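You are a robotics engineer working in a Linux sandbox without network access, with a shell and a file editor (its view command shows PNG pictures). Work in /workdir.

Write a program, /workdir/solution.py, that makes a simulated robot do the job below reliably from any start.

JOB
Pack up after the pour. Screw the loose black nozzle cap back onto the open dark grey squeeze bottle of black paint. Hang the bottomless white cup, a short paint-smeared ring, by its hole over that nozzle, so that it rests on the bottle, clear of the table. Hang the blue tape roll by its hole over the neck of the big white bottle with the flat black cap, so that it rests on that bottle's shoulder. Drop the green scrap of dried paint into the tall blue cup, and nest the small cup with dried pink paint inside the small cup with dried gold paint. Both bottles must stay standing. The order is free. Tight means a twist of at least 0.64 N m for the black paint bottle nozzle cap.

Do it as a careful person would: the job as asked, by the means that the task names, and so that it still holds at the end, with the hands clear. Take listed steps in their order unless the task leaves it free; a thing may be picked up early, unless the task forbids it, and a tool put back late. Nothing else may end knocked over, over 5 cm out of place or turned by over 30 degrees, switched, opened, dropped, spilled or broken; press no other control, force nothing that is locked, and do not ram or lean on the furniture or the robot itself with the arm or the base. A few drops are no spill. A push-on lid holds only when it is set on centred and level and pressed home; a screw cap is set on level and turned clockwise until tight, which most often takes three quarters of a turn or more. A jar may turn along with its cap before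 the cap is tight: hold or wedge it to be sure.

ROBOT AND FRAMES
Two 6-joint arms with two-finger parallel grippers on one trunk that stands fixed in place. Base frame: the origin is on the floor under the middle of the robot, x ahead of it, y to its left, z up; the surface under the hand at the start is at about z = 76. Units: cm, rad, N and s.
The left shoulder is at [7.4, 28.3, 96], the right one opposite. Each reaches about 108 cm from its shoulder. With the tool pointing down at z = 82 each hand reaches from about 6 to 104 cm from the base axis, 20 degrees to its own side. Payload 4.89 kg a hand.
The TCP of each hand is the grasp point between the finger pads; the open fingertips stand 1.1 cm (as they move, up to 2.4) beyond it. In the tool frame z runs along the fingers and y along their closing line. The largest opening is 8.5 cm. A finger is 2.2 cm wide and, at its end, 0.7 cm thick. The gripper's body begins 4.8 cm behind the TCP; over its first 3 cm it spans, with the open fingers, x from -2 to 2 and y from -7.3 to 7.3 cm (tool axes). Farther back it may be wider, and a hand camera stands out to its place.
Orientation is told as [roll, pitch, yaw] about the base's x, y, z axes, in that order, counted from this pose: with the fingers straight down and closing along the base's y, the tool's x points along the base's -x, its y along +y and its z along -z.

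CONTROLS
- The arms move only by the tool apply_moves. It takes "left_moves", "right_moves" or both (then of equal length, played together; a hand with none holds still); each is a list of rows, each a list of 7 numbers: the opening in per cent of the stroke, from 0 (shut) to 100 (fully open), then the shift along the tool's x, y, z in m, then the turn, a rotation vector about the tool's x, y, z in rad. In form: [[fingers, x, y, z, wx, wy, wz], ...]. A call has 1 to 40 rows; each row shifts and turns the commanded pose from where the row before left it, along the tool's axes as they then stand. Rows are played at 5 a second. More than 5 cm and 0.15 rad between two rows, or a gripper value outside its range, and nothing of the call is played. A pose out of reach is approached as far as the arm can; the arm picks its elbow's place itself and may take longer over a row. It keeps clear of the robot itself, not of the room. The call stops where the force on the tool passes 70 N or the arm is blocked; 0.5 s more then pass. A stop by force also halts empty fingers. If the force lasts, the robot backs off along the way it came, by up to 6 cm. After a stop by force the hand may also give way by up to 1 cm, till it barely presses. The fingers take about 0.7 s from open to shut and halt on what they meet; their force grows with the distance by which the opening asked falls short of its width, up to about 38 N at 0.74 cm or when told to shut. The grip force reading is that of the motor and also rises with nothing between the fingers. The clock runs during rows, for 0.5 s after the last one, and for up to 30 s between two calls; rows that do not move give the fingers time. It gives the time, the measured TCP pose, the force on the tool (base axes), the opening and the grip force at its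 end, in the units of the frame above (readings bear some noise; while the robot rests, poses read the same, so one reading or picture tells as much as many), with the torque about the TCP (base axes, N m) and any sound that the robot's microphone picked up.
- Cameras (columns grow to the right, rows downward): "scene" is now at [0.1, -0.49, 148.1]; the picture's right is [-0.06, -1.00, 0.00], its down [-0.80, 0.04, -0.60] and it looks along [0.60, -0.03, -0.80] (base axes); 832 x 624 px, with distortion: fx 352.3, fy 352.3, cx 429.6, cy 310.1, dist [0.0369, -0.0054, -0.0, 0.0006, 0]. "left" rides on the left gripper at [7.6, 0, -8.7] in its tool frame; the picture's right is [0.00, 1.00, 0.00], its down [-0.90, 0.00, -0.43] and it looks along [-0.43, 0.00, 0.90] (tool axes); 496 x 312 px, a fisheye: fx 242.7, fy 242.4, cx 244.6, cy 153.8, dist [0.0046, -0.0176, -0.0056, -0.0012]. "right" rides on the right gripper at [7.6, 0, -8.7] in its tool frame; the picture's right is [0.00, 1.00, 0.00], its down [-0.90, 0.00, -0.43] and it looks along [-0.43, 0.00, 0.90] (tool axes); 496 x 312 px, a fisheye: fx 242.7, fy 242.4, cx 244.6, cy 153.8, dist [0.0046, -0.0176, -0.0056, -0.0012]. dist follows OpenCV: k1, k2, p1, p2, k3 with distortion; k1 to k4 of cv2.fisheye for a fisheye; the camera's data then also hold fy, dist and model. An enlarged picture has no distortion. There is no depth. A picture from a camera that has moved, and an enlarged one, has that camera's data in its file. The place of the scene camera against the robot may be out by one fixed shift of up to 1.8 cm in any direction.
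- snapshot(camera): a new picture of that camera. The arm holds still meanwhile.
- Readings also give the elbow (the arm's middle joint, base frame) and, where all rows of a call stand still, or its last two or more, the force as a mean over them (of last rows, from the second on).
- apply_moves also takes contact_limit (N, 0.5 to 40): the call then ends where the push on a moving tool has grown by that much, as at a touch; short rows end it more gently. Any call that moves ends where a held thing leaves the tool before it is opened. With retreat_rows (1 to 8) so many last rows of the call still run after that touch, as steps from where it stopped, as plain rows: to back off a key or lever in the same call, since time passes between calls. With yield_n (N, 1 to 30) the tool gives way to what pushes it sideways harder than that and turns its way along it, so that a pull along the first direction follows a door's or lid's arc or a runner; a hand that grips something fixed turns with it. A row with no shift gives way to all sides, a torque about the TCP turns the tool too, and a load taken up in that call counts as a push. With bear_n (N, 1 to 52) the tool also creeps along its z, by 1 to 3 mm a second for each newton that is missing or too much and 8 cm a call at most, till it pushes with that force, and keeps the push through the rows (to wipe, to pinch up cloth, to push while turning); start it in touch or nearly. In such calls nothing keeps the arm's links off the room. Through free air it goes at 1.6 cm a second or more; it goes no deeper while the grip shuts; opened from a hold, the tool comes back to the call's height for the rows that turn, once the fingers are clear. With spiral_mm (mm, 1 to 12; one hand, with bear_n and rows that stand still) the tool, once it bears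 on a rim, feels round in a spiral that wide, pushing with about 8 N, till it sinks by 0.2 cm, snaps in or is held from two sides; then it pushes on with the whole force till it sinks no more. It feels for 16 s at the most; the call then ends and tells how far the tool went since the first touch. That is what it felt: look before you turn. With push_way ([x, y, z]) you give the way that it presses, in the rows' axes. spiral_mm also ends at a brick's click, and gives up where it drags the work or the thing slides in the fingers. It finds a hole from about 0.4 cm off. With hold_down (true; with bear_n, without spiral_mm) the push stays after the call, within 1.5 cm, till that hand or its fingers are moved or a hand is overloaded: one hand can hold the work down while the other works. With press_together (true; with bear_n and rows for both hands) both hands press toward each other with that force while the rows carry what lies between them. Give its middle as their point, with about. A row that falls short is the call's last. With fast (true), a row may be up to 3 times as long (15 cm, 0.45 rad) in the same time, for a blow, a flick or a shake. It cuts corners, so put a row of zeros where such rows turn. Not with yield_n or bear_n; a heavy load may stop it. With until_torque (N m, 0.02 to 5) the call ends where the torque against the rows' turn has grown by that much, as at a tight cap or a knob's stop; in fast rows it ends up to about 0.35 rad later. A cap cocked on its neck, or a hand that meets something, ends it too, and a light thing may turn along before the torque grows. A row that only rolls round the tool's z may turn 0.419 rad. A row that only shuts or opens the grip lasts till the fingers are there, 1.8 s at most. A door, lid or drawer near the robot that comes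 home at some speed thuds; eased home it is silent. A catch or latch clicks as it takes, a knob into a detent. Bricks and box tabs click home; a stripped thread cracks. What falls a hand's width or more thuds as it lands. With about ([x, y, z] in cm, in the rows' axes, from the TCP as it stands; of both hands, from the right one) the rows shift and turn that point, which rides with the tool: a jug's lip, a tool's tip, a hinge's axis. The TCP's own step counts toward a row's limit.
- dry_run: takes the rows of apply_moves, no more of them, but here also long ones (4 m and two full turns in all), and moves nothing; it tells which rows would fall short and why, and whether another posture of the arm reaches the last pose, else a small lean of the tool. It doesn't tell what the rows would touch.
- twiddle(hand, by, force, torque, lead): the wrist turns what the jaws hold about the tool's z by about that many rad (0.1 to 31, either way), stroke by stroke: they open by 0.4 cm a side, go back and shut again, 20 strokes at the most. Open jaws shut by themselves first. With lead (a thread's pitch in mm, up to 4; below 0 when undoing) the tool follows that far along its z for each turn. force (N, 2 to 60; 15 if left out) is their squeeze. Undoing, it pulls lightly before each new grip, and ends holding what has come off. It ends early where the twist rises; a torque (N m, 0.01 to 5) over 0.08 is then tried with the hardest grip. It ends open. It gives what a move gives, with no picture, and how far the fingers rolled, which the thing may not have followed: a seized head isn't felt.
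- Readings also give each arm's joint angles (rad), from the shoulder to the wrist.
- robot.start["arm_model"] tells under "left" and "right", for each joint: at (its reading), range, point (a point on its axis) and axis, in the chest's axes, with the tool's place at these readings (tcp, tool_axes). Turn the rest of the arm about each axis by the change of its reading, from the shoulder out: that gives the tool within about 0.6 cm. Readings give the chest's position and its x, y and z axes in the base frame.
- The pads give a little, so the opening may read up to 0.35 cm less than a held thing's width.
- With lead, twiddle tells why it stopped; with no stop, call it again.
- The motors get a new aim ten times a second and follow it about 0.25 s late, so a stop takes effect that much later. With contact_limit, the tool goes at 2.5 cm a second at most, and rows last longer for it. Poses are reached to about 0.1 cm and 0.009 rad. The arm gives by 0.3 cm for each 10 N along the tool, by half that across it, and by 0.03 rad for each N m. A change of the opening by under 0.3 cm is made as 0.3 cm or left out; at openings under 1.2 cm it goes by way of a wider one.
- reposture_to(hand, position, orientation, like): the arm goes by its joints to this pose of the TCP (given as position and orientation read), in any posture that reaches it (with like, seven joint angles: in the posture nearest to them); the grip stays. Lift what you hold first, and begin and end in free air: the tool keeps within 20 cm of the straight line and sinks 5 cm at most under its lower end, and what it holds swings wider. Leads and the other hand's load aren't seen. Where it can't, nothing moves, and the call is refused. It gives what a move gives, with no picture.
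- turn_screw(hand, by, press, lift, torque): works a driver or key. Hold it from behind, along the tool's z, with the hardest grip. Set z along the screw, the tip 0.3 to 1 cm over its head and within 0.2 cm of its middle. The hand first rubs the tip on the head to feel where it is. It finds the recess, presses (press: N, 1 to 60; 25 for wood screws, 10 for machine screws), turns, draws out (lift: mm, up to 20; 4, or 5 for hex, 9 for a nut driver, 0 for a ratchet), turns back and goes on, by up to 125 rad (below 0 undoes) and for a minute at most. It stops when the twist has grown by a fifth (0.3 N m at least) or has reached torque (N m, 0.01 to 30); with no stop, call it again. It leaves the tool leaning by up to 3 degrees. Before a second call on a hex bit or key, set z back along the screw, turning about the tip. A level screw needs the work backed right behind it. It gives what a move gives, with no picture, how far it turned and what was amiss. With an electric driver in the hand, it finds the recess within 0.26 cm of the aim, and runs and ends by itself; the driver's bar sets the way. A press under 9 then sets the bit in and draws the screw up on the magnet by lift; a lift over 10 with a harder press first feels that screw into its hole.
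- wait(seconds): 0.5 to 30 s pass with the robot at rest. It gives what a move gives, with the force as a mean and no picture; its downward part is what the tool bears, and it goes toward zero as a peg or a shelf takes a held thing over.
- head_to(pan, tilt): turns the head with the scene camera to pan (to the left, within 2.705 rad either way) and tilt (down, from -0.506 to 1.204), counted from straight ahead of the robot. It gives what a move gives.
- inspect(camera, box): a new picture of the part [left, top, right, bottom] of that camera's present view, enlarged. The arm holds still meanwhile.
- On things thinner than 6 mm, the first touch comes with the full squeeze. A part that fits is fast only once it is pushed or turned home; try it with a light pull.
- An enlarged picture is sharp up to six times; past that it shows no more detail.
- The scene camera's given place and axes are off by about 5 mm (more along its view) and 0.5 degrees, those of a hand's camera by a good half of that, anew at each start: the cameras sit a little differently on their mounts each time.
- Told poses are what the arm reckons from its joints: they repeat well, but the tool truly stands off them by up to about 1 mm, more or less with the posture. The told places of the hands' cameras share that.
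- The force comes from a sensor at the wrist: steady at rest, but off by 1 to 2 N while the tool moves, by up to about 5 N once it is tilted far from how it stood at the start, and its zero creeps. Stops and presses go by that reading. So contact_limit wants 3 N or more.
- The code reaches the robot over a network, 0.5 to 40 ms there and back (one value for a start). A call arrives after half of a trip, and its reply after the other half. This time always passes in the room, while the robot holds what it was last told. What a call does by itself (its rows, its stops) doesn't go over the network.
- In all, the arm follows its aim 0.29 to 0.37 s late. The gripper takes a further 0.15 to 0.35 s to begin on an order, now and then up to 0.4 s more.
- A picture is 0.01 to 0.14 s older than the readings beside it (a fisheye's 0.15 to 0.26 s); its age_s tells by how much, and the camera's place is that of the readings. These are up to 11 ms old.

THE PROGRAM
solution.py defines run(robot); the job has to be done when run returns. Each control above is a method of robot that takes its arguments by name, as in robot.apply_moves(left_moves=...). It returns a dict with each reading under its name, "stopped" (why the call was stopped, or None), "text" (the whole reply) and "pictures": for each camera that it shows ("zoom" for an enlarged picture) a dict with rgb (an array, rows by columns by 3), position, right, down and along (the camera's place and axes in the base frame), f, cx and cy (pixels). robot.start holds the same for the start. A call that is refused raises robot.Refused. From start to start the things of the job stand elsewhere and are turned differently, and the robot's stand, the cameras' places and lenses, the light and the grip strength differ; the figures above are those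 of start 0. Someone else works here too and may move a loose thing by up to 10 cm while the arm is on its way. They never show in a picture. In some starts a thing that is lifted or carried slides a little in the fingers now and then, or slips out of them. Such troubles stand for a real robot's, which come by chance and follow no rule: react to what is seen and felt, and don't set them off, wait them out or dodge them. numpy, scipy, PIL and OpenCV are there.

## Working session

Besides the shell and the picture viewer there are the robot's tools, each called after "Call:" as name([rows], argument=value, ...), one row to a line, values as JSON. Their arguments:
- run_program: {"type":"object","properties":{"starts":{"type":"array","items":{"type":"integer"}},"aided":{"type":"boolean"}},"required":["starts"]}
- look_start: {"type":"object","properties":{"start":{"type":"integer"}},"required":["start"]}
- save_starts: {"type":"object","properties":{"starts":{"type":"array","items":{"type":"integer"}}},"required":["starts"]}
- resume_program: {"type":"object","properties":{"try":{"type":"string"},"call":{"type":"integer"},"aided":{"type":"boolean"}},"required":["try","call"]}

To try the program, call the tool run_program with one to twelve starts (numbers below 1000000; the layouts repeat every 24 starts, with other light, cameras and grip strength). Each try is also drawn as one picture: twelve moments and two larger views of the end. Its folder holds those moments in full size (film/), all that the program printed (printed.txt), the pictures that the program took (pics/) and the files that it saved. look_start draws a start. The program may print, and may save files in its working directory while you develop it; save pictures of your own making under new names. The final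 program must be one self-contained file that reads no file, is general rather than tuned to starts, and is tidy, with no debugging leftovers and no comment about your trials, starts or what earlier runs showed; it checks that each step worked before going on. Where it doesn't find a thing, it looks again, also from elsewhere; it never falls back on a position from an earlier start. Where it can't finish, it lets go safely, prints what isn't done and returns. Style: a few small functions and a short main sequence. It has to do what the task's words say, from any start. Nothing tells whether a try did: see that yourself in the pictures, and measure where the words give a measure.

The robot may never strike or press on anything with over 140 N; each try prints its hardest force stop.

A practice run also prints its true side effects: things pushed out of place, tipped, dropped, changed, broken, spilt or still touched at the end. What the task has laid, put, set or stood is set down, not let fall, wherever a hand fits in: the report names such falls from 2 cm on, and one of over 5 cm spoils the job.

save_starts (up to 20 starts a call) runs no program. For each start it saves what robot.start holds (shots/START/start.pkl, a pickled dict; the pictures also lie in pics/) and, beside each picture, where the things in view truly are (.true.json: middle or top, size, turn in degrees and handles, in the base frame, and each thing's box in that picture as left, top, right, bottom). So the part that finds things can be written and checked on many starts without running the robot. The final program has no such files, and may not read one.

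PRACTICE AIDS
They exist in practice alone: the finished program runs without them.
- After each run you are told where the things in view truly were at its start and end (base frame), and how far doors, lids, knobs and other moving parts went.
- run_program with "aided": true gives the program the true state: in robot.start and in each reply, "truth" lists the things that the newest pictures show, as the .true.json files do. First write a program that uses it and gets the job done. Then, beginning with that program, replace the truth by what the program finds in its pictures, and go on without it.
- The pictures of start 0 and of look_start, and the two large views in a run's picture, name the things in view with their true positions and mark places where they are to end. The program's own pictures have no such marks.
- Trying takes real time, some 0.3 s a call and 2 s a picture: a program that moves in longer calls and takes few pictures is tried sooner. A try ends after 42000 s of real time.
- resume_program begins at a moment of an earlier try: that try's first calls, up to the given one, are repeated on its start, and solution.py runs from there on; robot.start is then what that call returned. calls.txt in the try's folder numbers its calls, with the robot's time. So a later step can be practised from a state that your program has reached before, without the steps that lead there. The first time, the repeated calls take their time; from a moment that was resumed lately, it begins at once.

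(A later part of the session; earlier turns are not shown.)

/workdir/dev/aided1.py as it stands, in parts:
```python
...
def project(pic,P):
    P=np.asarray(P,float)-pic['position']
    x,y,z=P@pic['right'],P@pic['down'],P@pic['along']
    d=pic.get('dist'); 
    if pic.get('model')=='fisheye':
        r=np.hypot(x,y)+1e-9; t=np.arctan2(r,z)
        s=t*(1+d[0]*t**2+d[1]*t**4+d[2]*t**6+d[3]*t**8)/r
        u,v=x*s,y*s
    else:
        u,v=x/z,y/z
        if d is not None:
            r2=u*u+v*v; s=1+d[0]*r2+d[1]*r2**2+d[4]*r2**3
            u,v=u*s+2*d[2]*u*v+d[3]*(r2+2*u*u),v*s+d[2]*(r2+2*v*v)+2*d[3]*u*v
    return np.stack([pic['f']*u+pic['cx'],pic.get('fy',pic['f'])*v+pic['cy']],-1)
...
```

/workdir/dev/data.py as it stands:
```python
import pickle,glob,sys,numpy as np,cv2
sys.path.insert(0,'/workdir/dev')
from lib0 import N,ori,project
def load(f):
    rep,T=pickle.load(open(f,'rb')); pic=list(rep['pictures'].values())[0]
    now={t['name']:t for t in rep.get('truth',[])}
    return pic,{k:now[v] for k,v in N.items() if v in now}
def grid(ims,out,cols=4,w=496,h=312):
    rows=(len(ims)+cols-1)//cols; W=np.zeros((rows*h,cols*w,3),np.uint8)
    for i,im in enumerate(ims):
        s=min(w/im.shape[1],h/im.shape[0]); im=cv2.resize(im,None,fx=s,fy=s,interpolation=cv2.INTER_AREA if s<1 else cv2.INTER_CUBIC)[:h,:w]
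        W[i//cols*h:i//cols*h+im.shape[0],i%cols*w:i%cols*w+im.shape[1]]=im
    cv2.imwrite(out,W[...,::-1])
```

View /tmp/a.png

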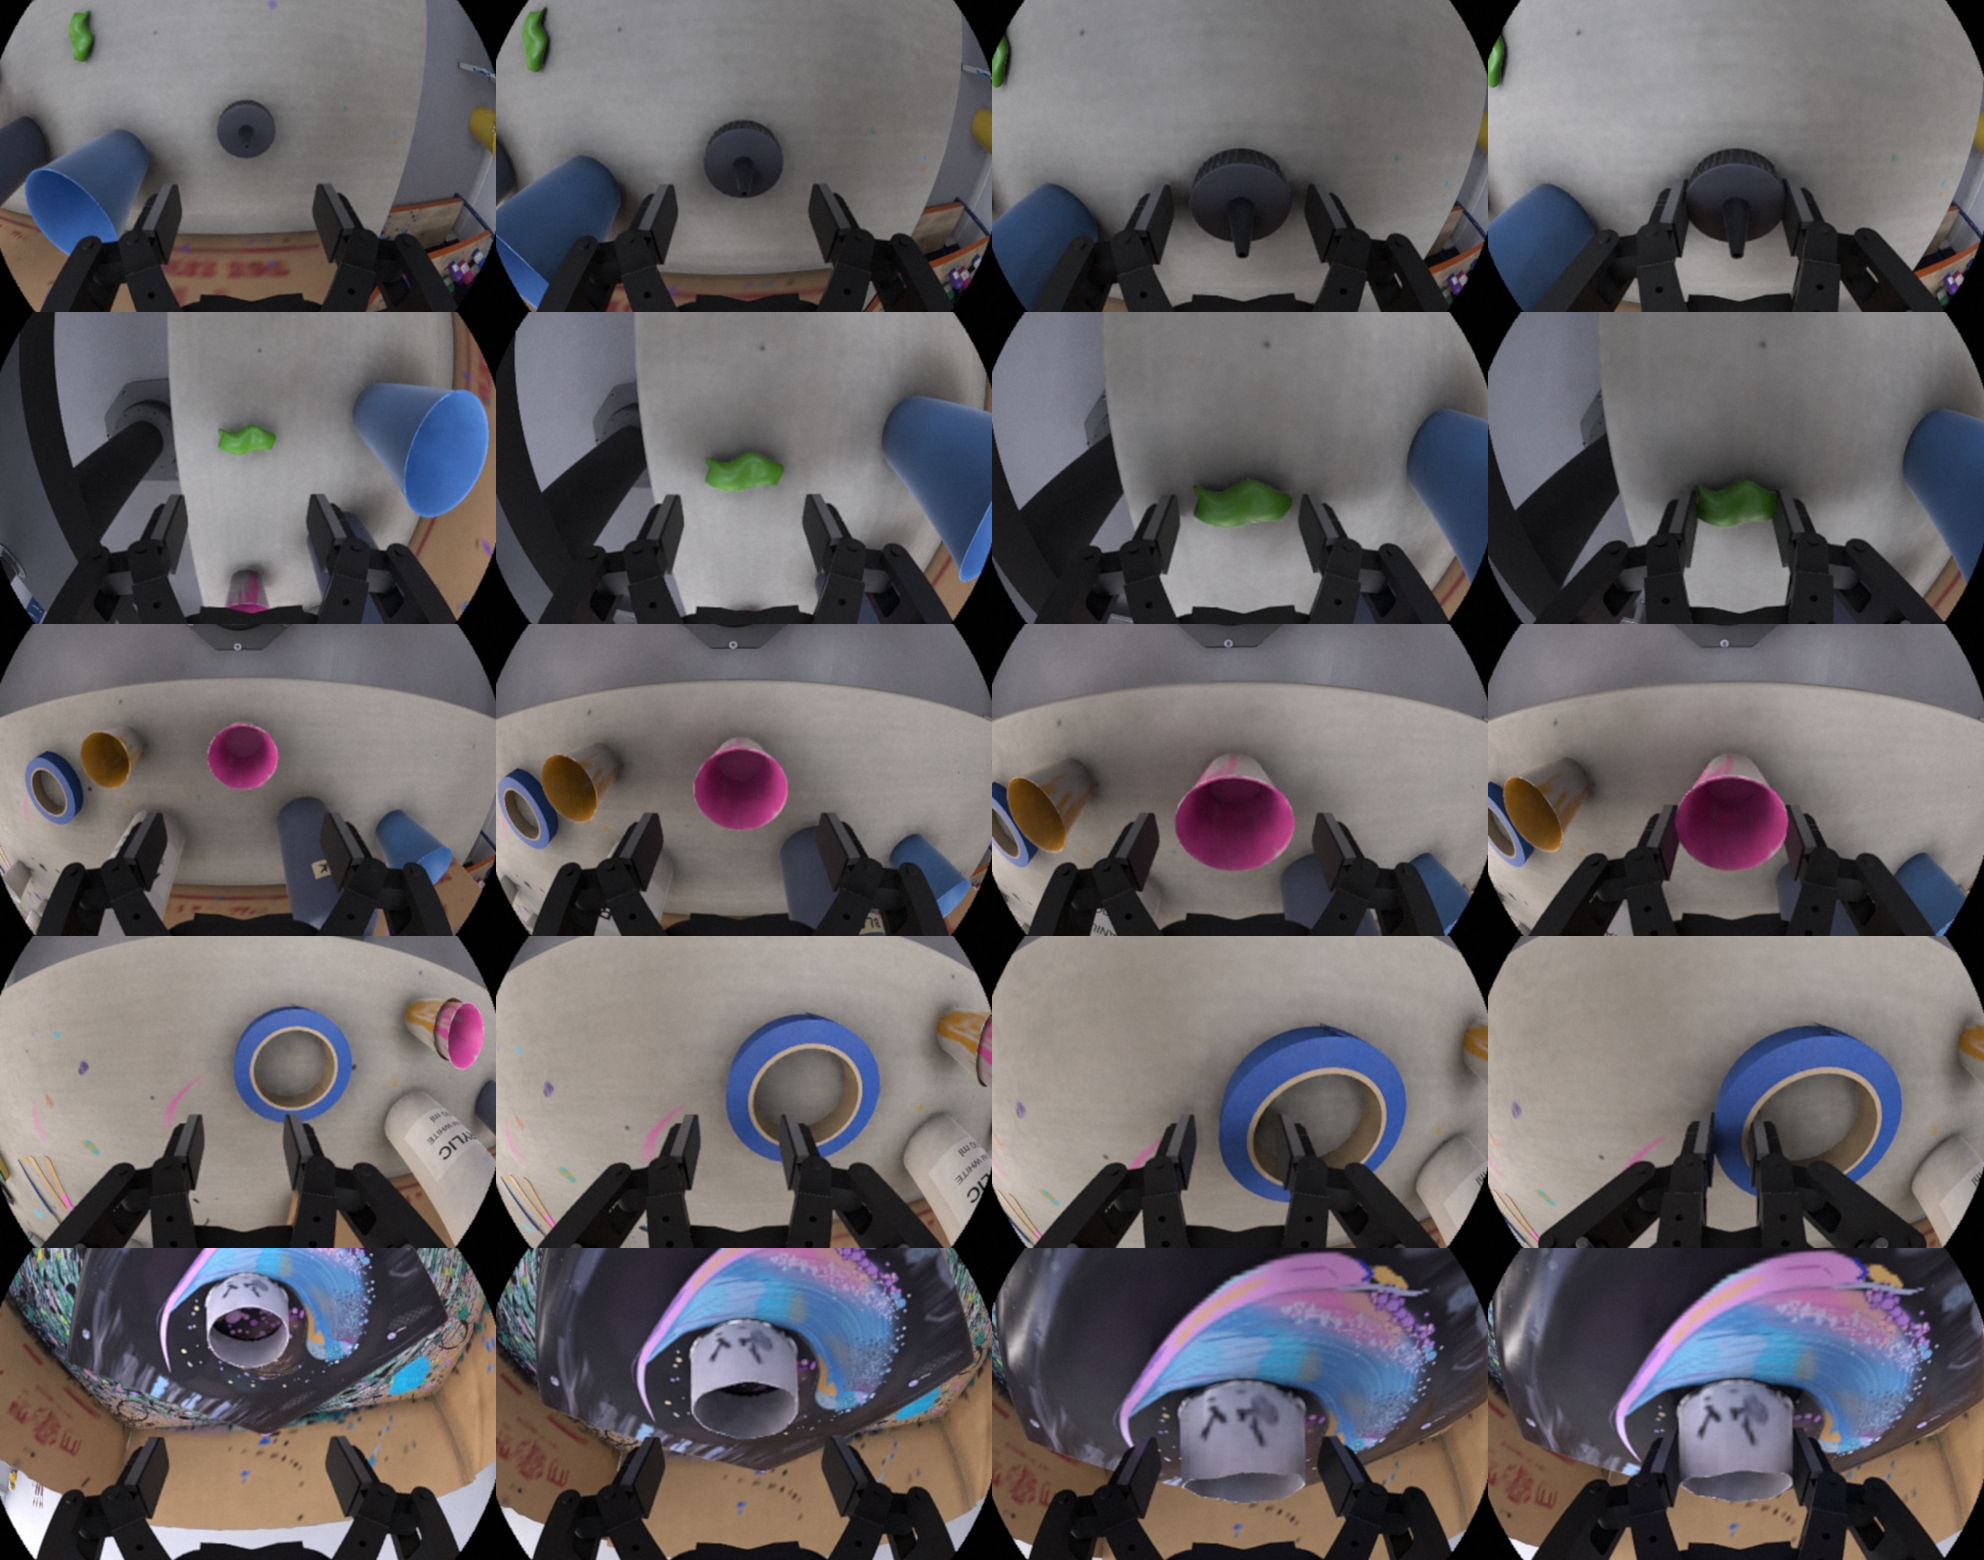

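```bash
cd /workdir; cat > /tmp/v.py <<'E'
import sys,glob; sys.path.insert(0,'dev')
from data import *
fs=sorted(glob.glob('runs/011_start*/r*scene_first.pkl'))[:6]
grid([load(f)[0]['rgb'][60:520,100:760] for f in fs],'/tmp/a.png',3,660,460)
fs=[]
for s in (9,12):
  for t in ('above_blk','side_blk','around_blk','left_in','left_spiral','done_cap','done_skin','right_in','done_pink','done_tape','done_ring','carry_ring'):
    f=sorted(glob.glob(f'runs/011_start{s}/r*{t}.pkl')); 
    if f: fs.append(f[0])
grid([load(f)[0]['rgb'] for f in fs],'/tmp/b.png',4)
E
python /tmp/v.py
```

```text
(no output)
```

View /tmp/a.png

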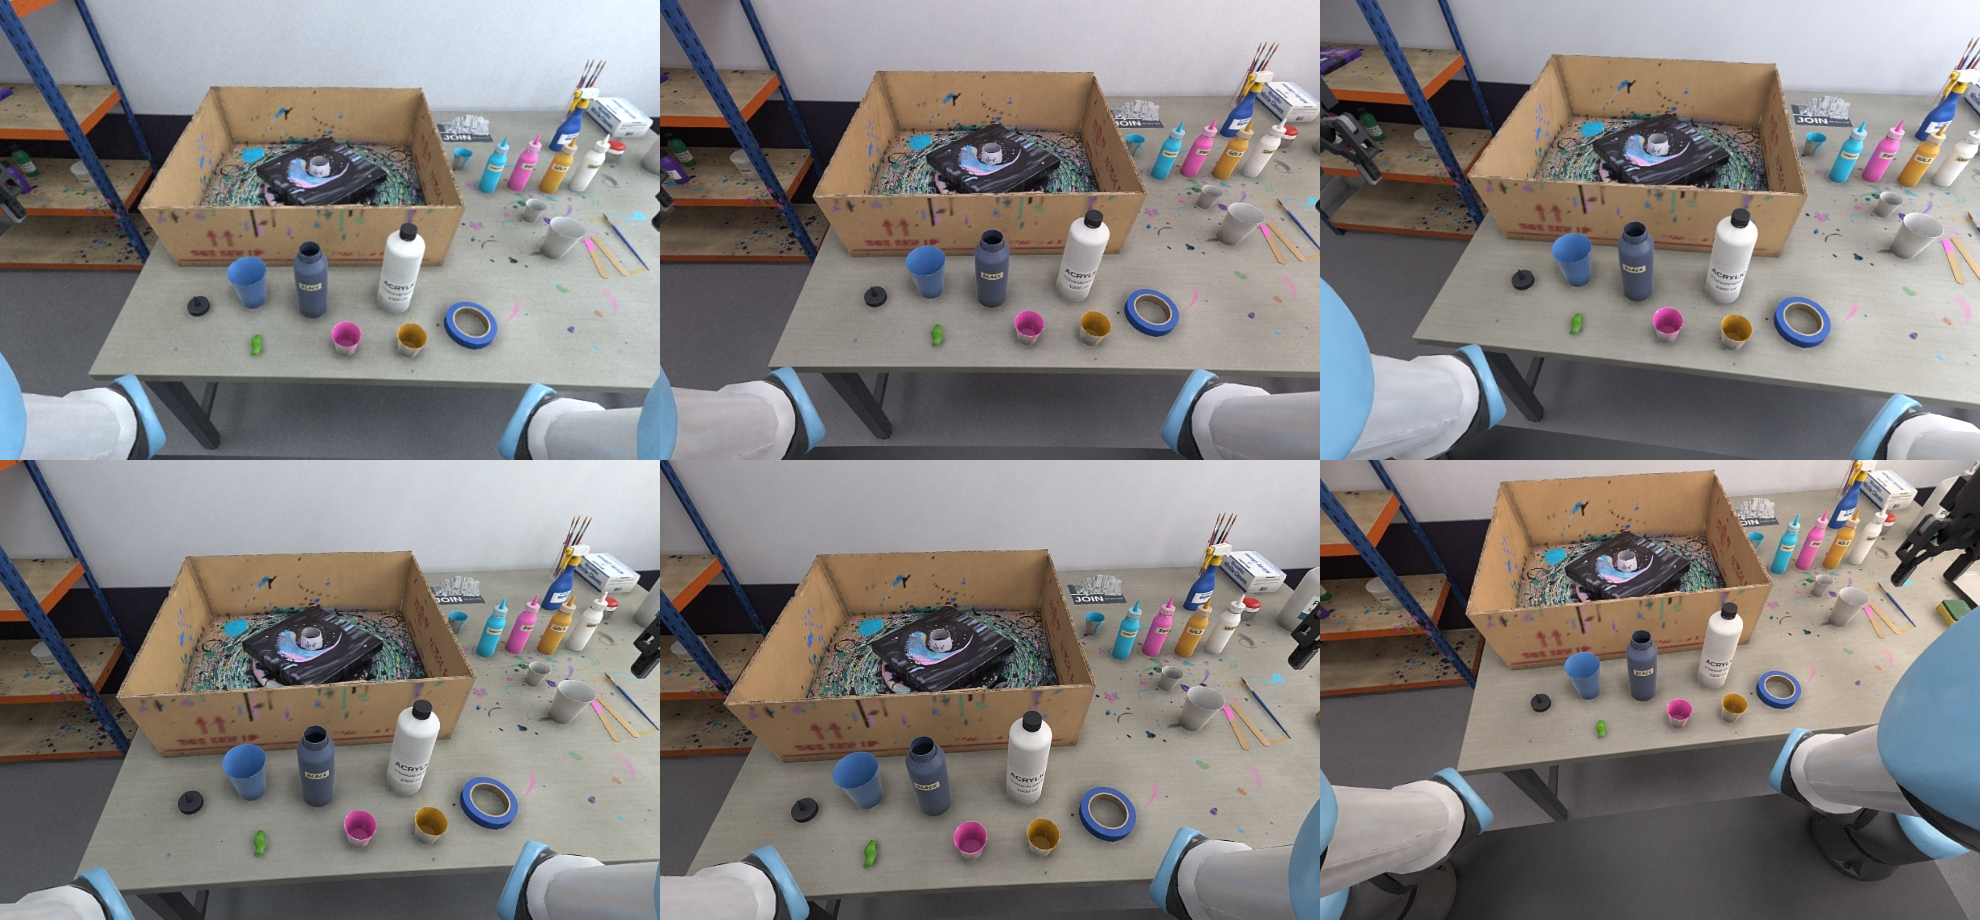

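View /tmp/b.png

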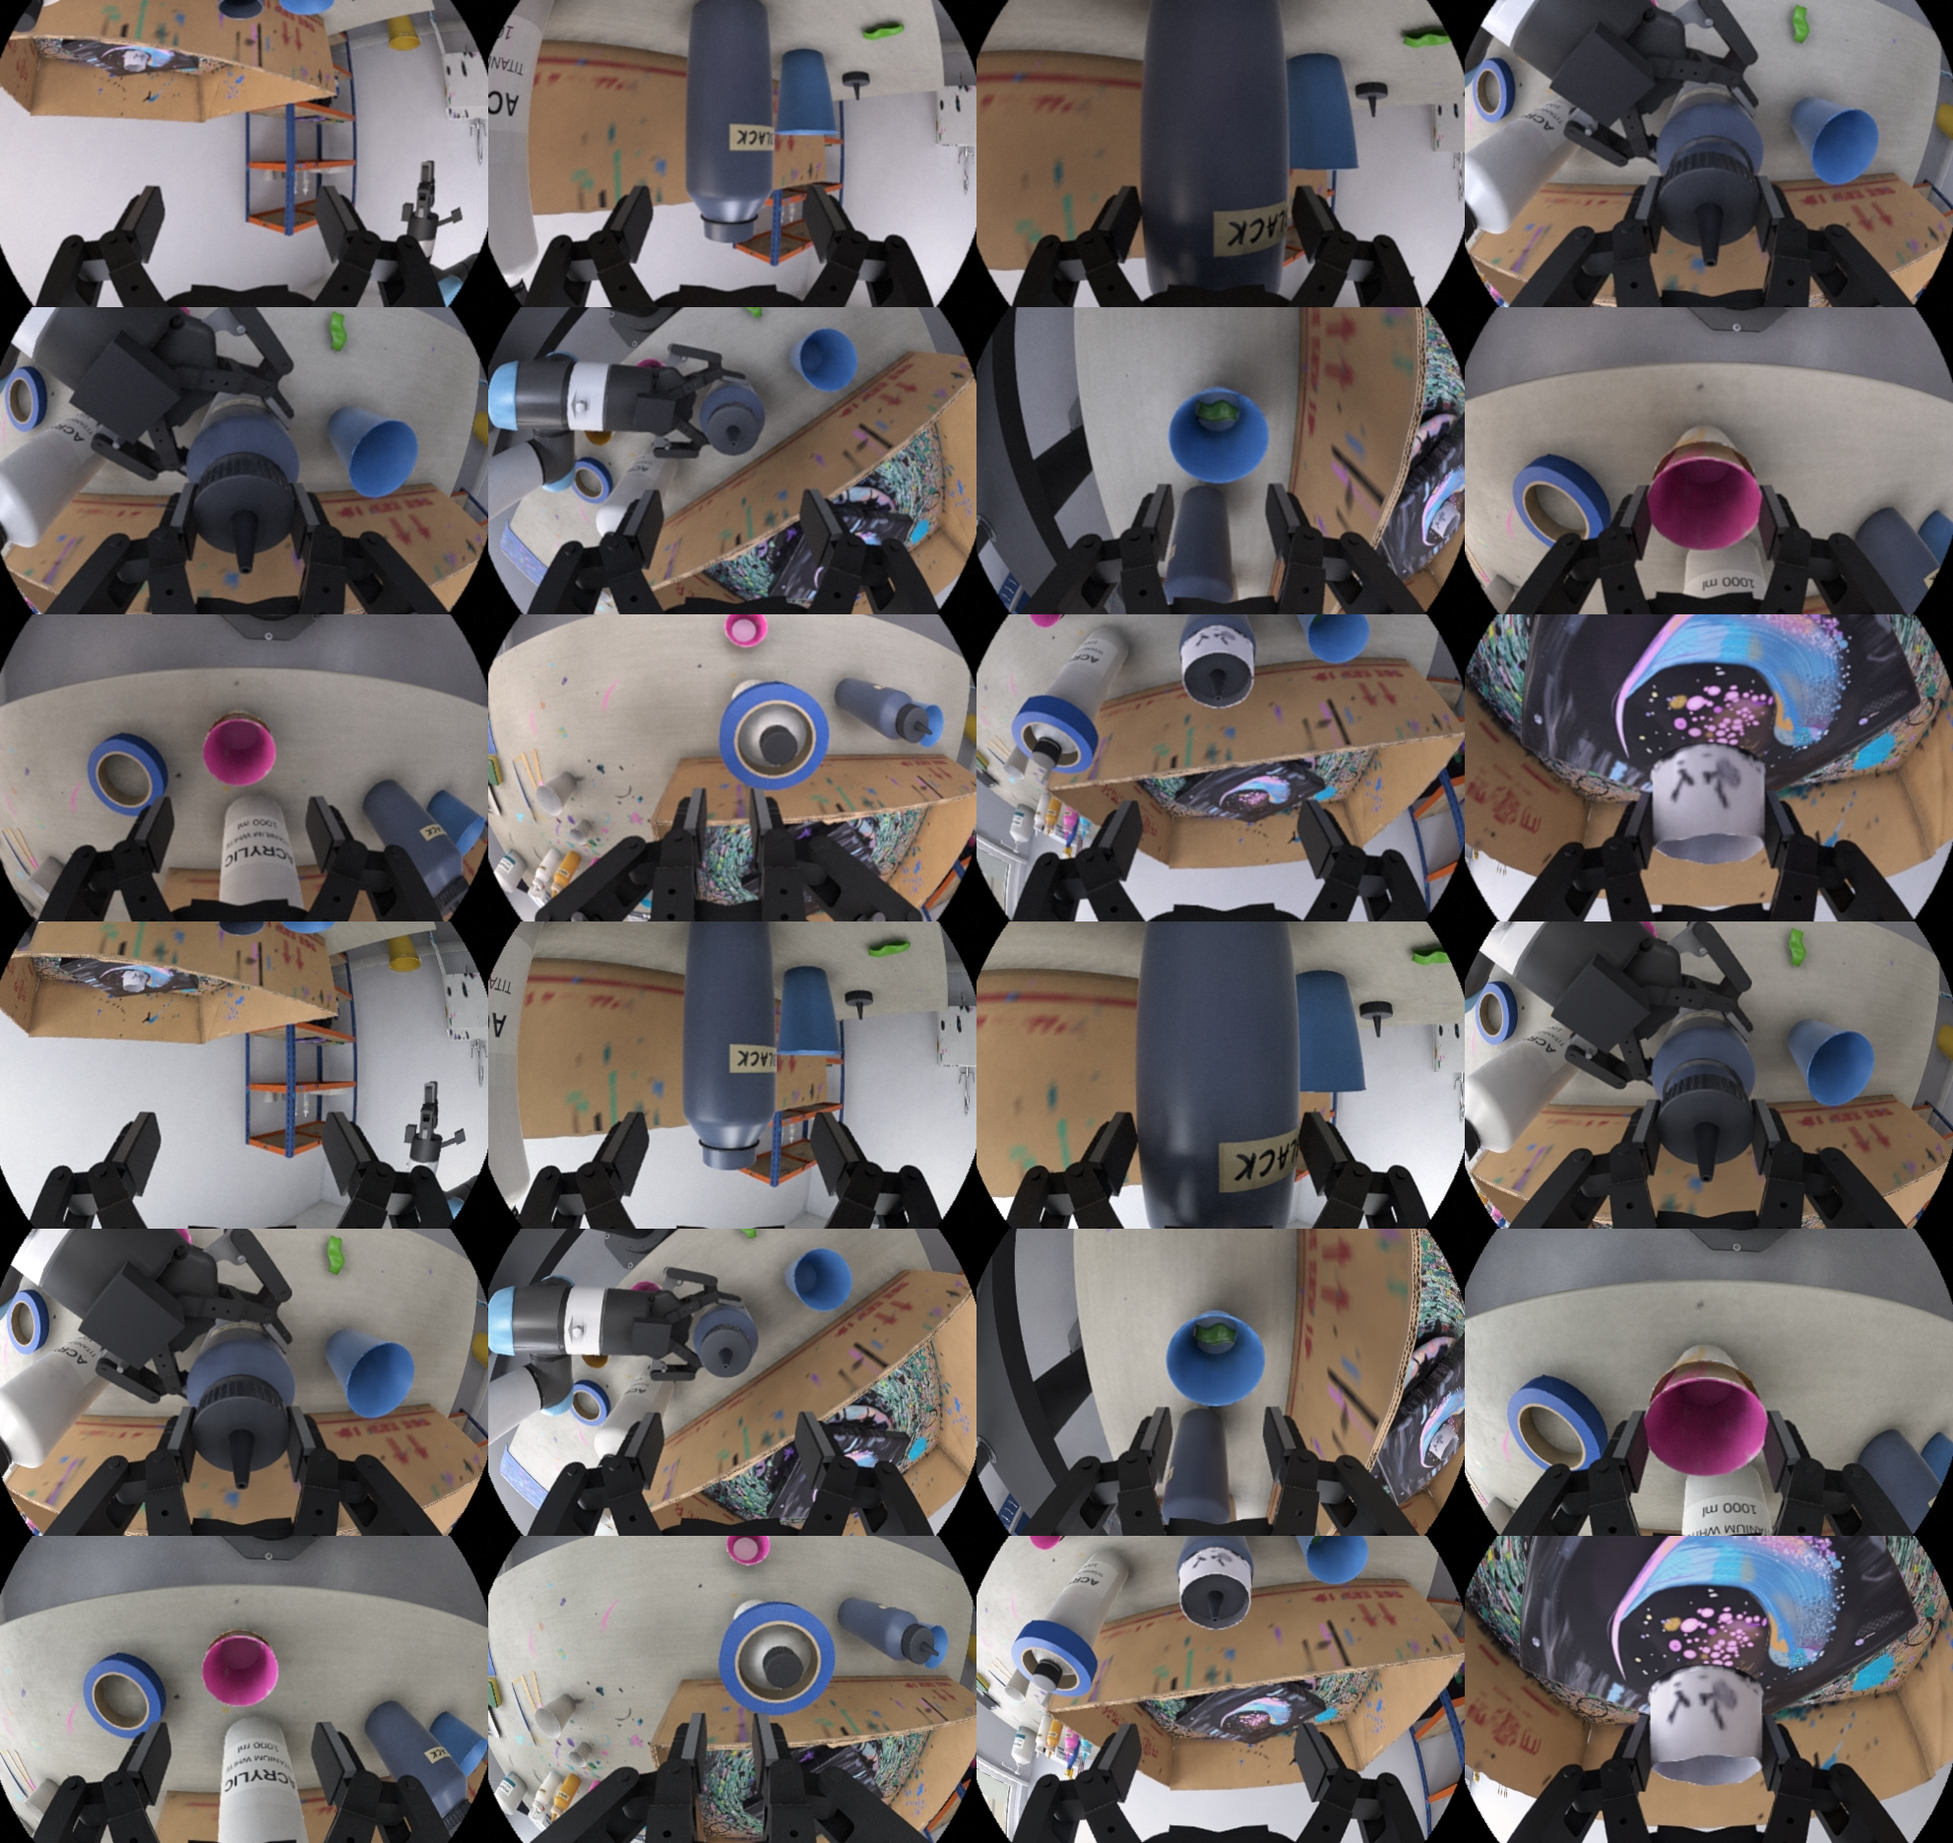

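```bash
cd /workdir; cat > dev/vis.py <<'E'
from functools import lru_cache

import cv2
import numpy as np
from scipy.optimize import least_squares
from scipy.spatial.transform import Rotation

TABLE = 76.0
UP = np.array([0.0, 0.0, 1.0])
RNG = np.random.default_rng(0)

# Outline of each round thing: radius, height, and the colour of the face that follows.
SHAPES = {
    'black': [(0, 0, 'slate'), (3.75, 0, 'slate'), (3.75, 16.4, 'slate'), (2.25, 18.75, 'slate'),
              (2.25, 20.8, 'dark'), (2.05, 20.8, 'black'), (2.05, 15, 'black'), (0, 15, '')],
    'white': [(0, 0, 'white'), (4, 0, 'white'), (4, 20.2, 'white'), (3.7, 21.25, 'white'), (1.55, 23, 'white'),
              (1.7, 23.5, 'dark'), (1.7, 25.1, 'dark'), (0, 25.1, '')],
    'cap': [(0, 1.2, 'dark'), (2.35, 1.2, 'dark'), (2.35, 0, 'dark'), (2.55, 0, 'black'), (2.55, 1.4, 'dark'),
            (0.7, 1.45, 'black'), (0.25, 4.6, 'black'), (0, 4.6, '')],
    'ring': [(3.35, 0, 'white'), (3.15, 0.3, 'white'), (2.75, 3.75, 'white'), (3.1, 0.3, 'white'), (3.35, 0, '')],
    'tape': [(3.8, 0, 'card'), (4.1, 0, 'blue'), (5.55, 0, 'blue'), (5.55, 2.45, 'blue'), (4.1, 2.45, 'card'),
             (3.8, 2.45, 'card'), (3.8, 0, '')],
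    'pink': [(0, 0, 'grey'), (2.2, 0, 'grey'), (3.1, 6.1, 'pink'), (2.15, 0.2, 'pink'), (0, 0.2, '')],
    'gold': [(0, 0, 'grey'), (2.2, 0, 'grey'), (3.1, 6.1, 'gold'), (2.15, 0.2, 'gold'), (0, 0.2, '')],
    'blue': [(0, 0, 'sky'), (3, 0, 'sky'), (4.4, 11, 'sky'), (2.95, 0.3, 'sky'), (0, 0.3, '')],
}
# Middle and spread of each colour in log(red/green), log(blue/green) and log brightness.
COLOURS = {k: ((0, 0, 0), (9, 9, 9)) for k in 'slate dark black white card blue grey pink gold sky green'.split()}


def unit(v):
    return v / (np.linalg.norm(v, axis=-1, keepdims=True) + 1e-9)


def outline(kind):
    """Radii and heights of a thing's outline, counted from its middle."""
    r, z = np.array([point[:2] for point in SHAPES[kind]], float).T
    return r, z - z.max() / 2


def cast(kind, eye, targets):
    """Where the rays from eye to targets first meet the thing: share of the way, and face."""
    r, z = outline(kind)
    z = z + 1e-4 * np.arange(len(z))
    slope, ray = np.diff(r) / np.diff(z), (targets - eye)[:, :, None]
    base, rise = r[:-1] + slope * (eye[2] - z[:-1]), slope * ray[:, 2]
    a, b = ray[:, 0] ** 2 + ray[:, 1] ** 2 - rise ** 2, eye[0] * ray[:, 0] - base * rise
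    with np.errstate(invalid='ignore', divide='ignore'):
        t = (-b - np.sign(np.diff(z)) * np.sqrt(b * b - a * (eye[0] ** 2 - base ** 2))) / a
        share = (eye[2] + t * ray[:, 2] - z[:-1]) / np.diff(z)
        t = np.where((share >= 0) & (share <= 1) & (t > 0), t, np.inf)
    return t.min(1), t.argmin(1)


@lru_cache(maxsize=None)
def template(kind, elevation, distance):
    """What an eye in the thing's xz plane sees: edge points, their tangents, faces and surround."""
    r, z = outline(kind)
    names = [point[2] for point in SHAPES[kind]]
    eye = distance * np.array([np.cos(elevation), 0, np.sin(elevation)])
    dr, dz, gap = np.diff(r), np.diff(z), np.hypot(r.max(), z.max()) / 9
    edges = []
    for i in range(len(dr)):
        turn = np.linspace(0, 2 * np.pi, int(2 * np.pi * r[i] / gap) + 1, endpoint=False)
        front = [dz[j] * (eye[0] * np.cos(turn) - r[j]) > dr[j] * (eye[2] - z[j]) for j in (i - 1, i)] if i else None
        front = [dz[j] * (eye[0] * np.cos(turn) - r[i]) > dr[j] * (eye[2] - z[i]) for j in (i - 1, i)]
        for a in turn[(front[0] != front[1]) | (names[:-1][i - 1] != names[i])] if r[i] else ():
            edges.append((r[i] * np.cos(a), r[i] * np.sin(a), z[i], -np.sin(a), np.cos(a), 0))
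        c = (r[i] + dr[i] / dz[i] * (eye[2] - z[i])) / eye[0] if dz[i] > 0 else 1
        for s in (np.sqrt(1 - c * c), -np.sqrt(1 - c * c)) if abs(c) < 1 else ():
            way = np.array([dr[i] * c, dr[i] * s, dz[i]])
            count = int(np.linalg.norm(np.cross(way, unit(eye))) / gap + 0.5)
            edges += [(*([r[i] * c, r[i] * s, z[i]] + way * (k + 0.5) / count), *unit(way)) for k in range(count)]
    edges = np.array(edges)
    edges = edges[cast(kind, eye, edges[:, :3])[0] > 1 - 0.3 / distance]
    across = np.linspace(-1.3, 1.3, 21)
    high = abs(r.max() * np.sin(elevation)) + z.max() * np.cos(elevation)
    grid = np.stack(np.meshgrid(across * r.max(), across * high), -1).reshape(-1, 2)
    grid = grid @ [[0, 1, 0], [-np.sin(elevation), 0, np.cos(elevation)]]
    t, face = cast(kind, eye, grid)
    hit = np.isfinite(t)
    near = cv2.dilate(hit.reshape(21, 21).astype(np.uint8), np.ones((5, 5))).ravel() > 0
    faces = (eye + t[hit, None] * (grid[hit] - eye))[::2]
    colours = np.array([list(COLOURS).index(names[i]) for i in face[hit][::2]])
    points = np.vstack([edges[:, :3], edges[:, :3] + 0.1 * edges[:, 3:], faces, grid[near & ~hit][::2]])
    return points.astype(np.float32), len(edges), colours


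class View:
    """One picture with its camera."""

    def __init__(self, picture, error=np.zeros(6)):
        self.picture = picture
        axes = np.array([picture['right'], picture['down'], picture['along']], float).T
        self.place = picture['position'] + axes @ error[:3]
        self.axes = axes @ Rotation.from_rotvec(error[3:]).as_matrix()
        self.log = np.log(picture['rgb'].astype(np.float32) + 15)
        self.free = np.ones(self.log.shape[:2], np.float32)
        self.maps = {}

    def project(self, points):
        p = self.picture
        x, y, z = np.moveaxis((points - self.place.astype(np.float32)) @ self.axes.astype(np.float32), -1, 0)
        k, off = [float(a) for a in p.get('dist', [0, 0, 0, 0])], np.hypot(x, y) + 1e-6
        if p.get('model') == 'fisheye':
            angle = np.arctan2(off, z)
            a = np.minimum(angle, 1.3) ** 2
            scale = angle * (1 + a * (k[0] + a * (k[1] + a * (k[2] + a * k[3])))) / off
        else:
            angle = off / np.maximum(z, 1e-3)
            a = np.minimum(angle, 1.7) ** 2
            scale = angle * (1 + a * (k[0] + a * k[1])) / off
        return p['f'] * scale * x + p['cx'], p.get('fy', p['f']) * scale * y + p['cy']
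E
cat > dev/data.py <<'E'
import pickle,glob,sys,numpy as np,cv2
sys.path.insert(0,'/workdir/dev')
N={'black':'black paint bottle','ring':'bottomless plastic cup','tape':'masking tape','white':'bottle of titanium white acrylic','scrap':'dried paint skin','blue':'blue rinsing cup','pink':'used cup with dried pink paint','gold':'used cup with dried gold paint','cap':'black paint bottle nozzle cap'}
def load(f):
    rep,T=pickle.load(open(f,'rb')); pic=list(rep['pictures'].values())[0]
    now={t['name']:t for t in rep.get('truth',[])}
    return pic,{k:now[v] for k,v in N.items() if v in now}
def centre(k,t):
    c=np.array(t['centre'],float)
    if k=='white': c[2]+=0.15
    if k=='ring': c[2]-=0.05
    return c
def grid(ims,out,cols=4,w=496,h=312):
    rows=(len(ims)+cols-1)//cols; W=np.zeros((rows*h,cols*w,3),np.uint8)
    for i,im in enumerate(ims):
        s=min(w/im.shape[1],h/im.shape[0]); im=cv2.resize(im,None,fx=s,fy=s,interpolation=cv2.INTER_AREA if s<1 else cv2.INTER_CUBIC)[:h,:w]
        W[i//cols*h:i//cols*h+im.shape[0],i%cols*w:i%cols*w+im.shape[1]]=im
    cv2.imwrite(out,W[...,::-1])
E
cat > /tmp/v.py <<'E'
import sys,glob; sys.path.insert(0,'dev')
from data import *
from vis import *
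def placed(v,k,c,a):
    e=v.place-c; d=np.linalg.norm(e); h=e@a; x=unit(e-h*a); F=np.array([x,np.cross(a,x),a])
    P,n,col=template(k,round(np.arcsin(h/d),2),round(d)); return np.array(v.project(c+P@F)).T,n,col
ims=[]
for f in ['runs/011_start9/'+x for x in ()]+[sorted(glob.glob(f'runs/011_start9/r*{t}.pkl'))[0] for t in ('dz4_cap','dz10_pink','dz4_tape','dz4_ring','side_blk','done_tape')]:
    pic,T=load(f); v=View(pic); im=cv2.resize(pic['rgb'],None,fx=2,fy=2)
    for k,t in T.items():
        if k=='scrap': continue
        uv,n,col=placed(v,k,centre(k,t),UP); uv=(uv+.5)*2
        for p,q in zip(uv[:n],uv[n:2*n]): cv2.line(im,tuple(p.astype(int)),tuple((p+unit(q-p)*5).astype(int)),(0,255,0),1)
        for p,c in zip(uv[2*n:],list(col)+[-1]*999): cv2.circle(im,tuple(p.astype(int)),1,(255,0,0) if c<0 else (255*(c%2),255,255*(c//2%2)),-1)
    ims.append(im)
grid(ims,'/tmp/a.png',2,992,624)
print({k:v for k,v in pic.items() if k!='rgb'})
E
python /tmp/v.py
```

```text
Traceback (most recent call last):
  File "/tmp/v.py", line 14, in <module>
    for p,c in zip(uv[2*n:],list(col)+[-1]*999): cv2.circle(im,tuple(p.astype(int)),1,(255,0,0) if c<0 else (255*(c%2),255,255*(c//2%2)),-1)
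                                                 ~~~~~~~~~~^^^^^^^^^^^^^^^^^^^^^^^^^^^^^^^^^^^^^^^^^^^^^^^^^^^^^^^^^^^^^^^^^^^^^^^^^^^^^^^^^
cv2.error: OpenCV(4.12.0) :-1: error: (-5:Bad argument) in function 'circle'
> Overload resolution failed:
>  - Scalar value for argument 'color' is not numeric
>  - Scalar value for argument 'color' is not numeric
```

View /tmp/a.png

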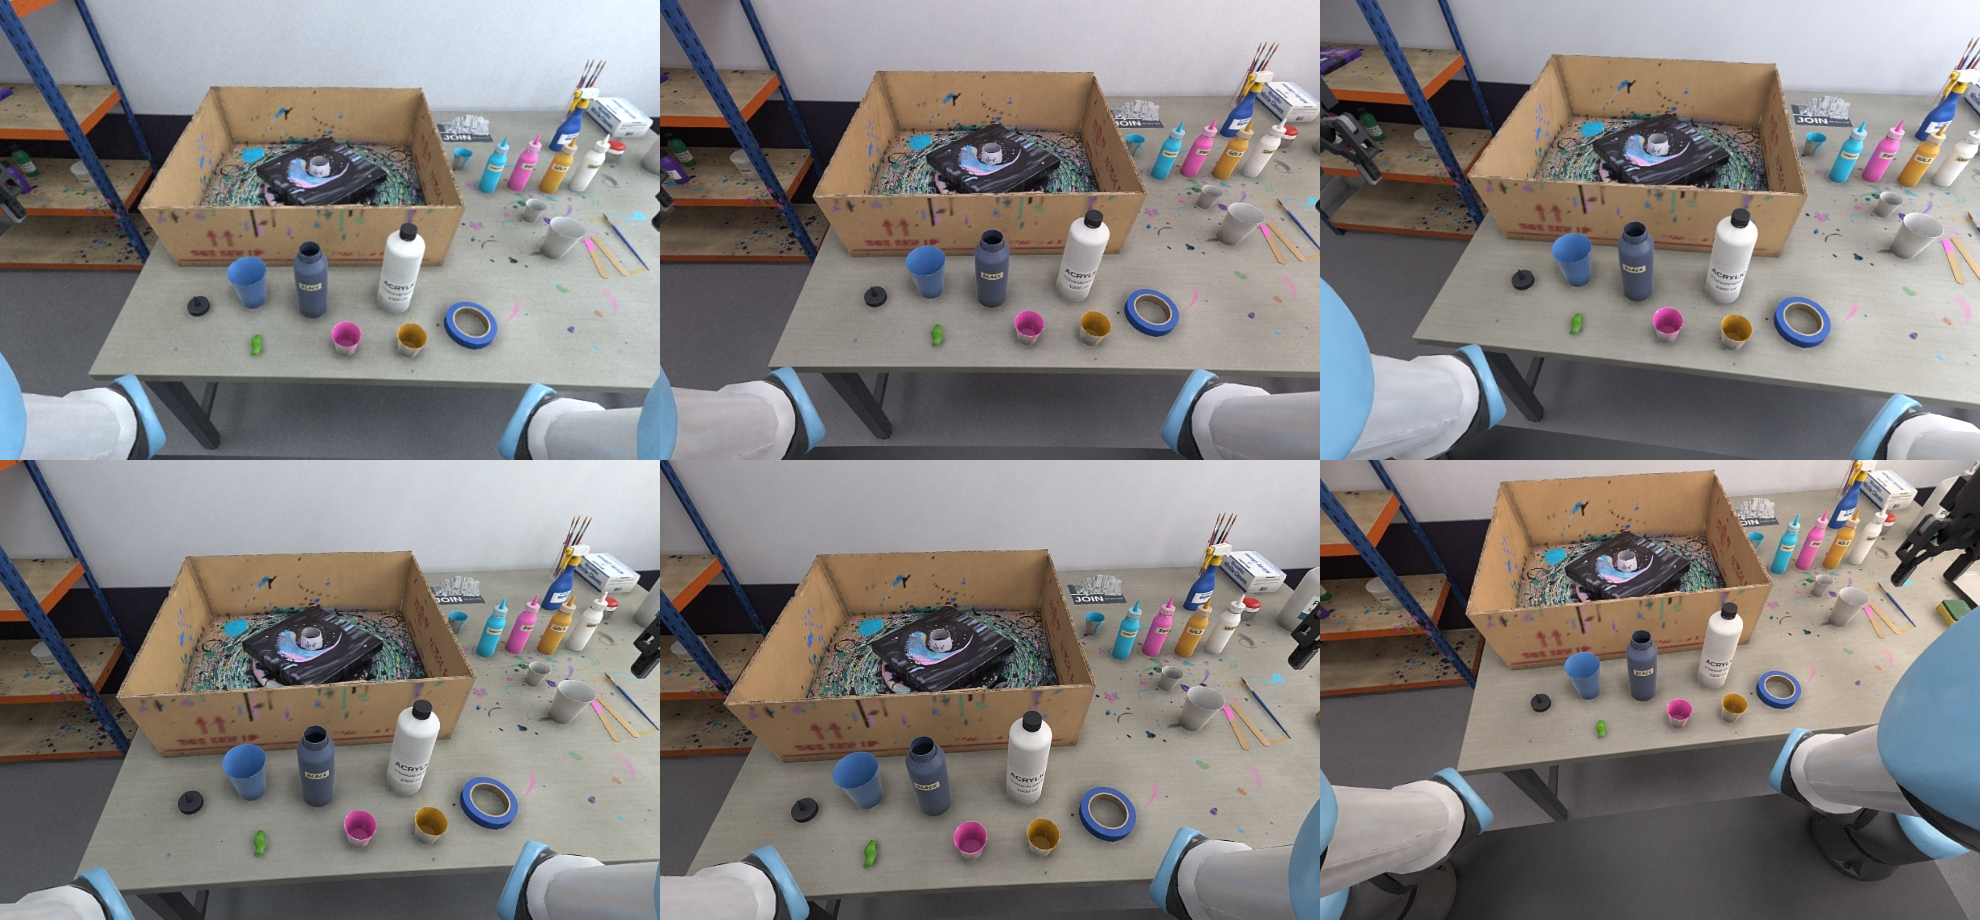

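```bash
cd /workdir; sed -i 's/list(col)+/col.tolist()+/' /tmp/v.py; python /tmp/v.py
```

```text
{'position': array([ 44.25, -14.73, 120.67]), 'right': array([5.0e-04, 1.0e+00, 1.5e-03]), 'down': array([ 0.9015, -0.0011,  0.4327]), 'along': array([ 0.4327,  0.001 , -0.9015]), 'f': 242.7, 'cx': 244.6, 'cy': 153.8, 'fy': 242.4, 'dist': array([ 0.0046, -0.0176, -0.0056, -0.0012]), 'model': 'fisheye', 'age_s': 0.197}
```

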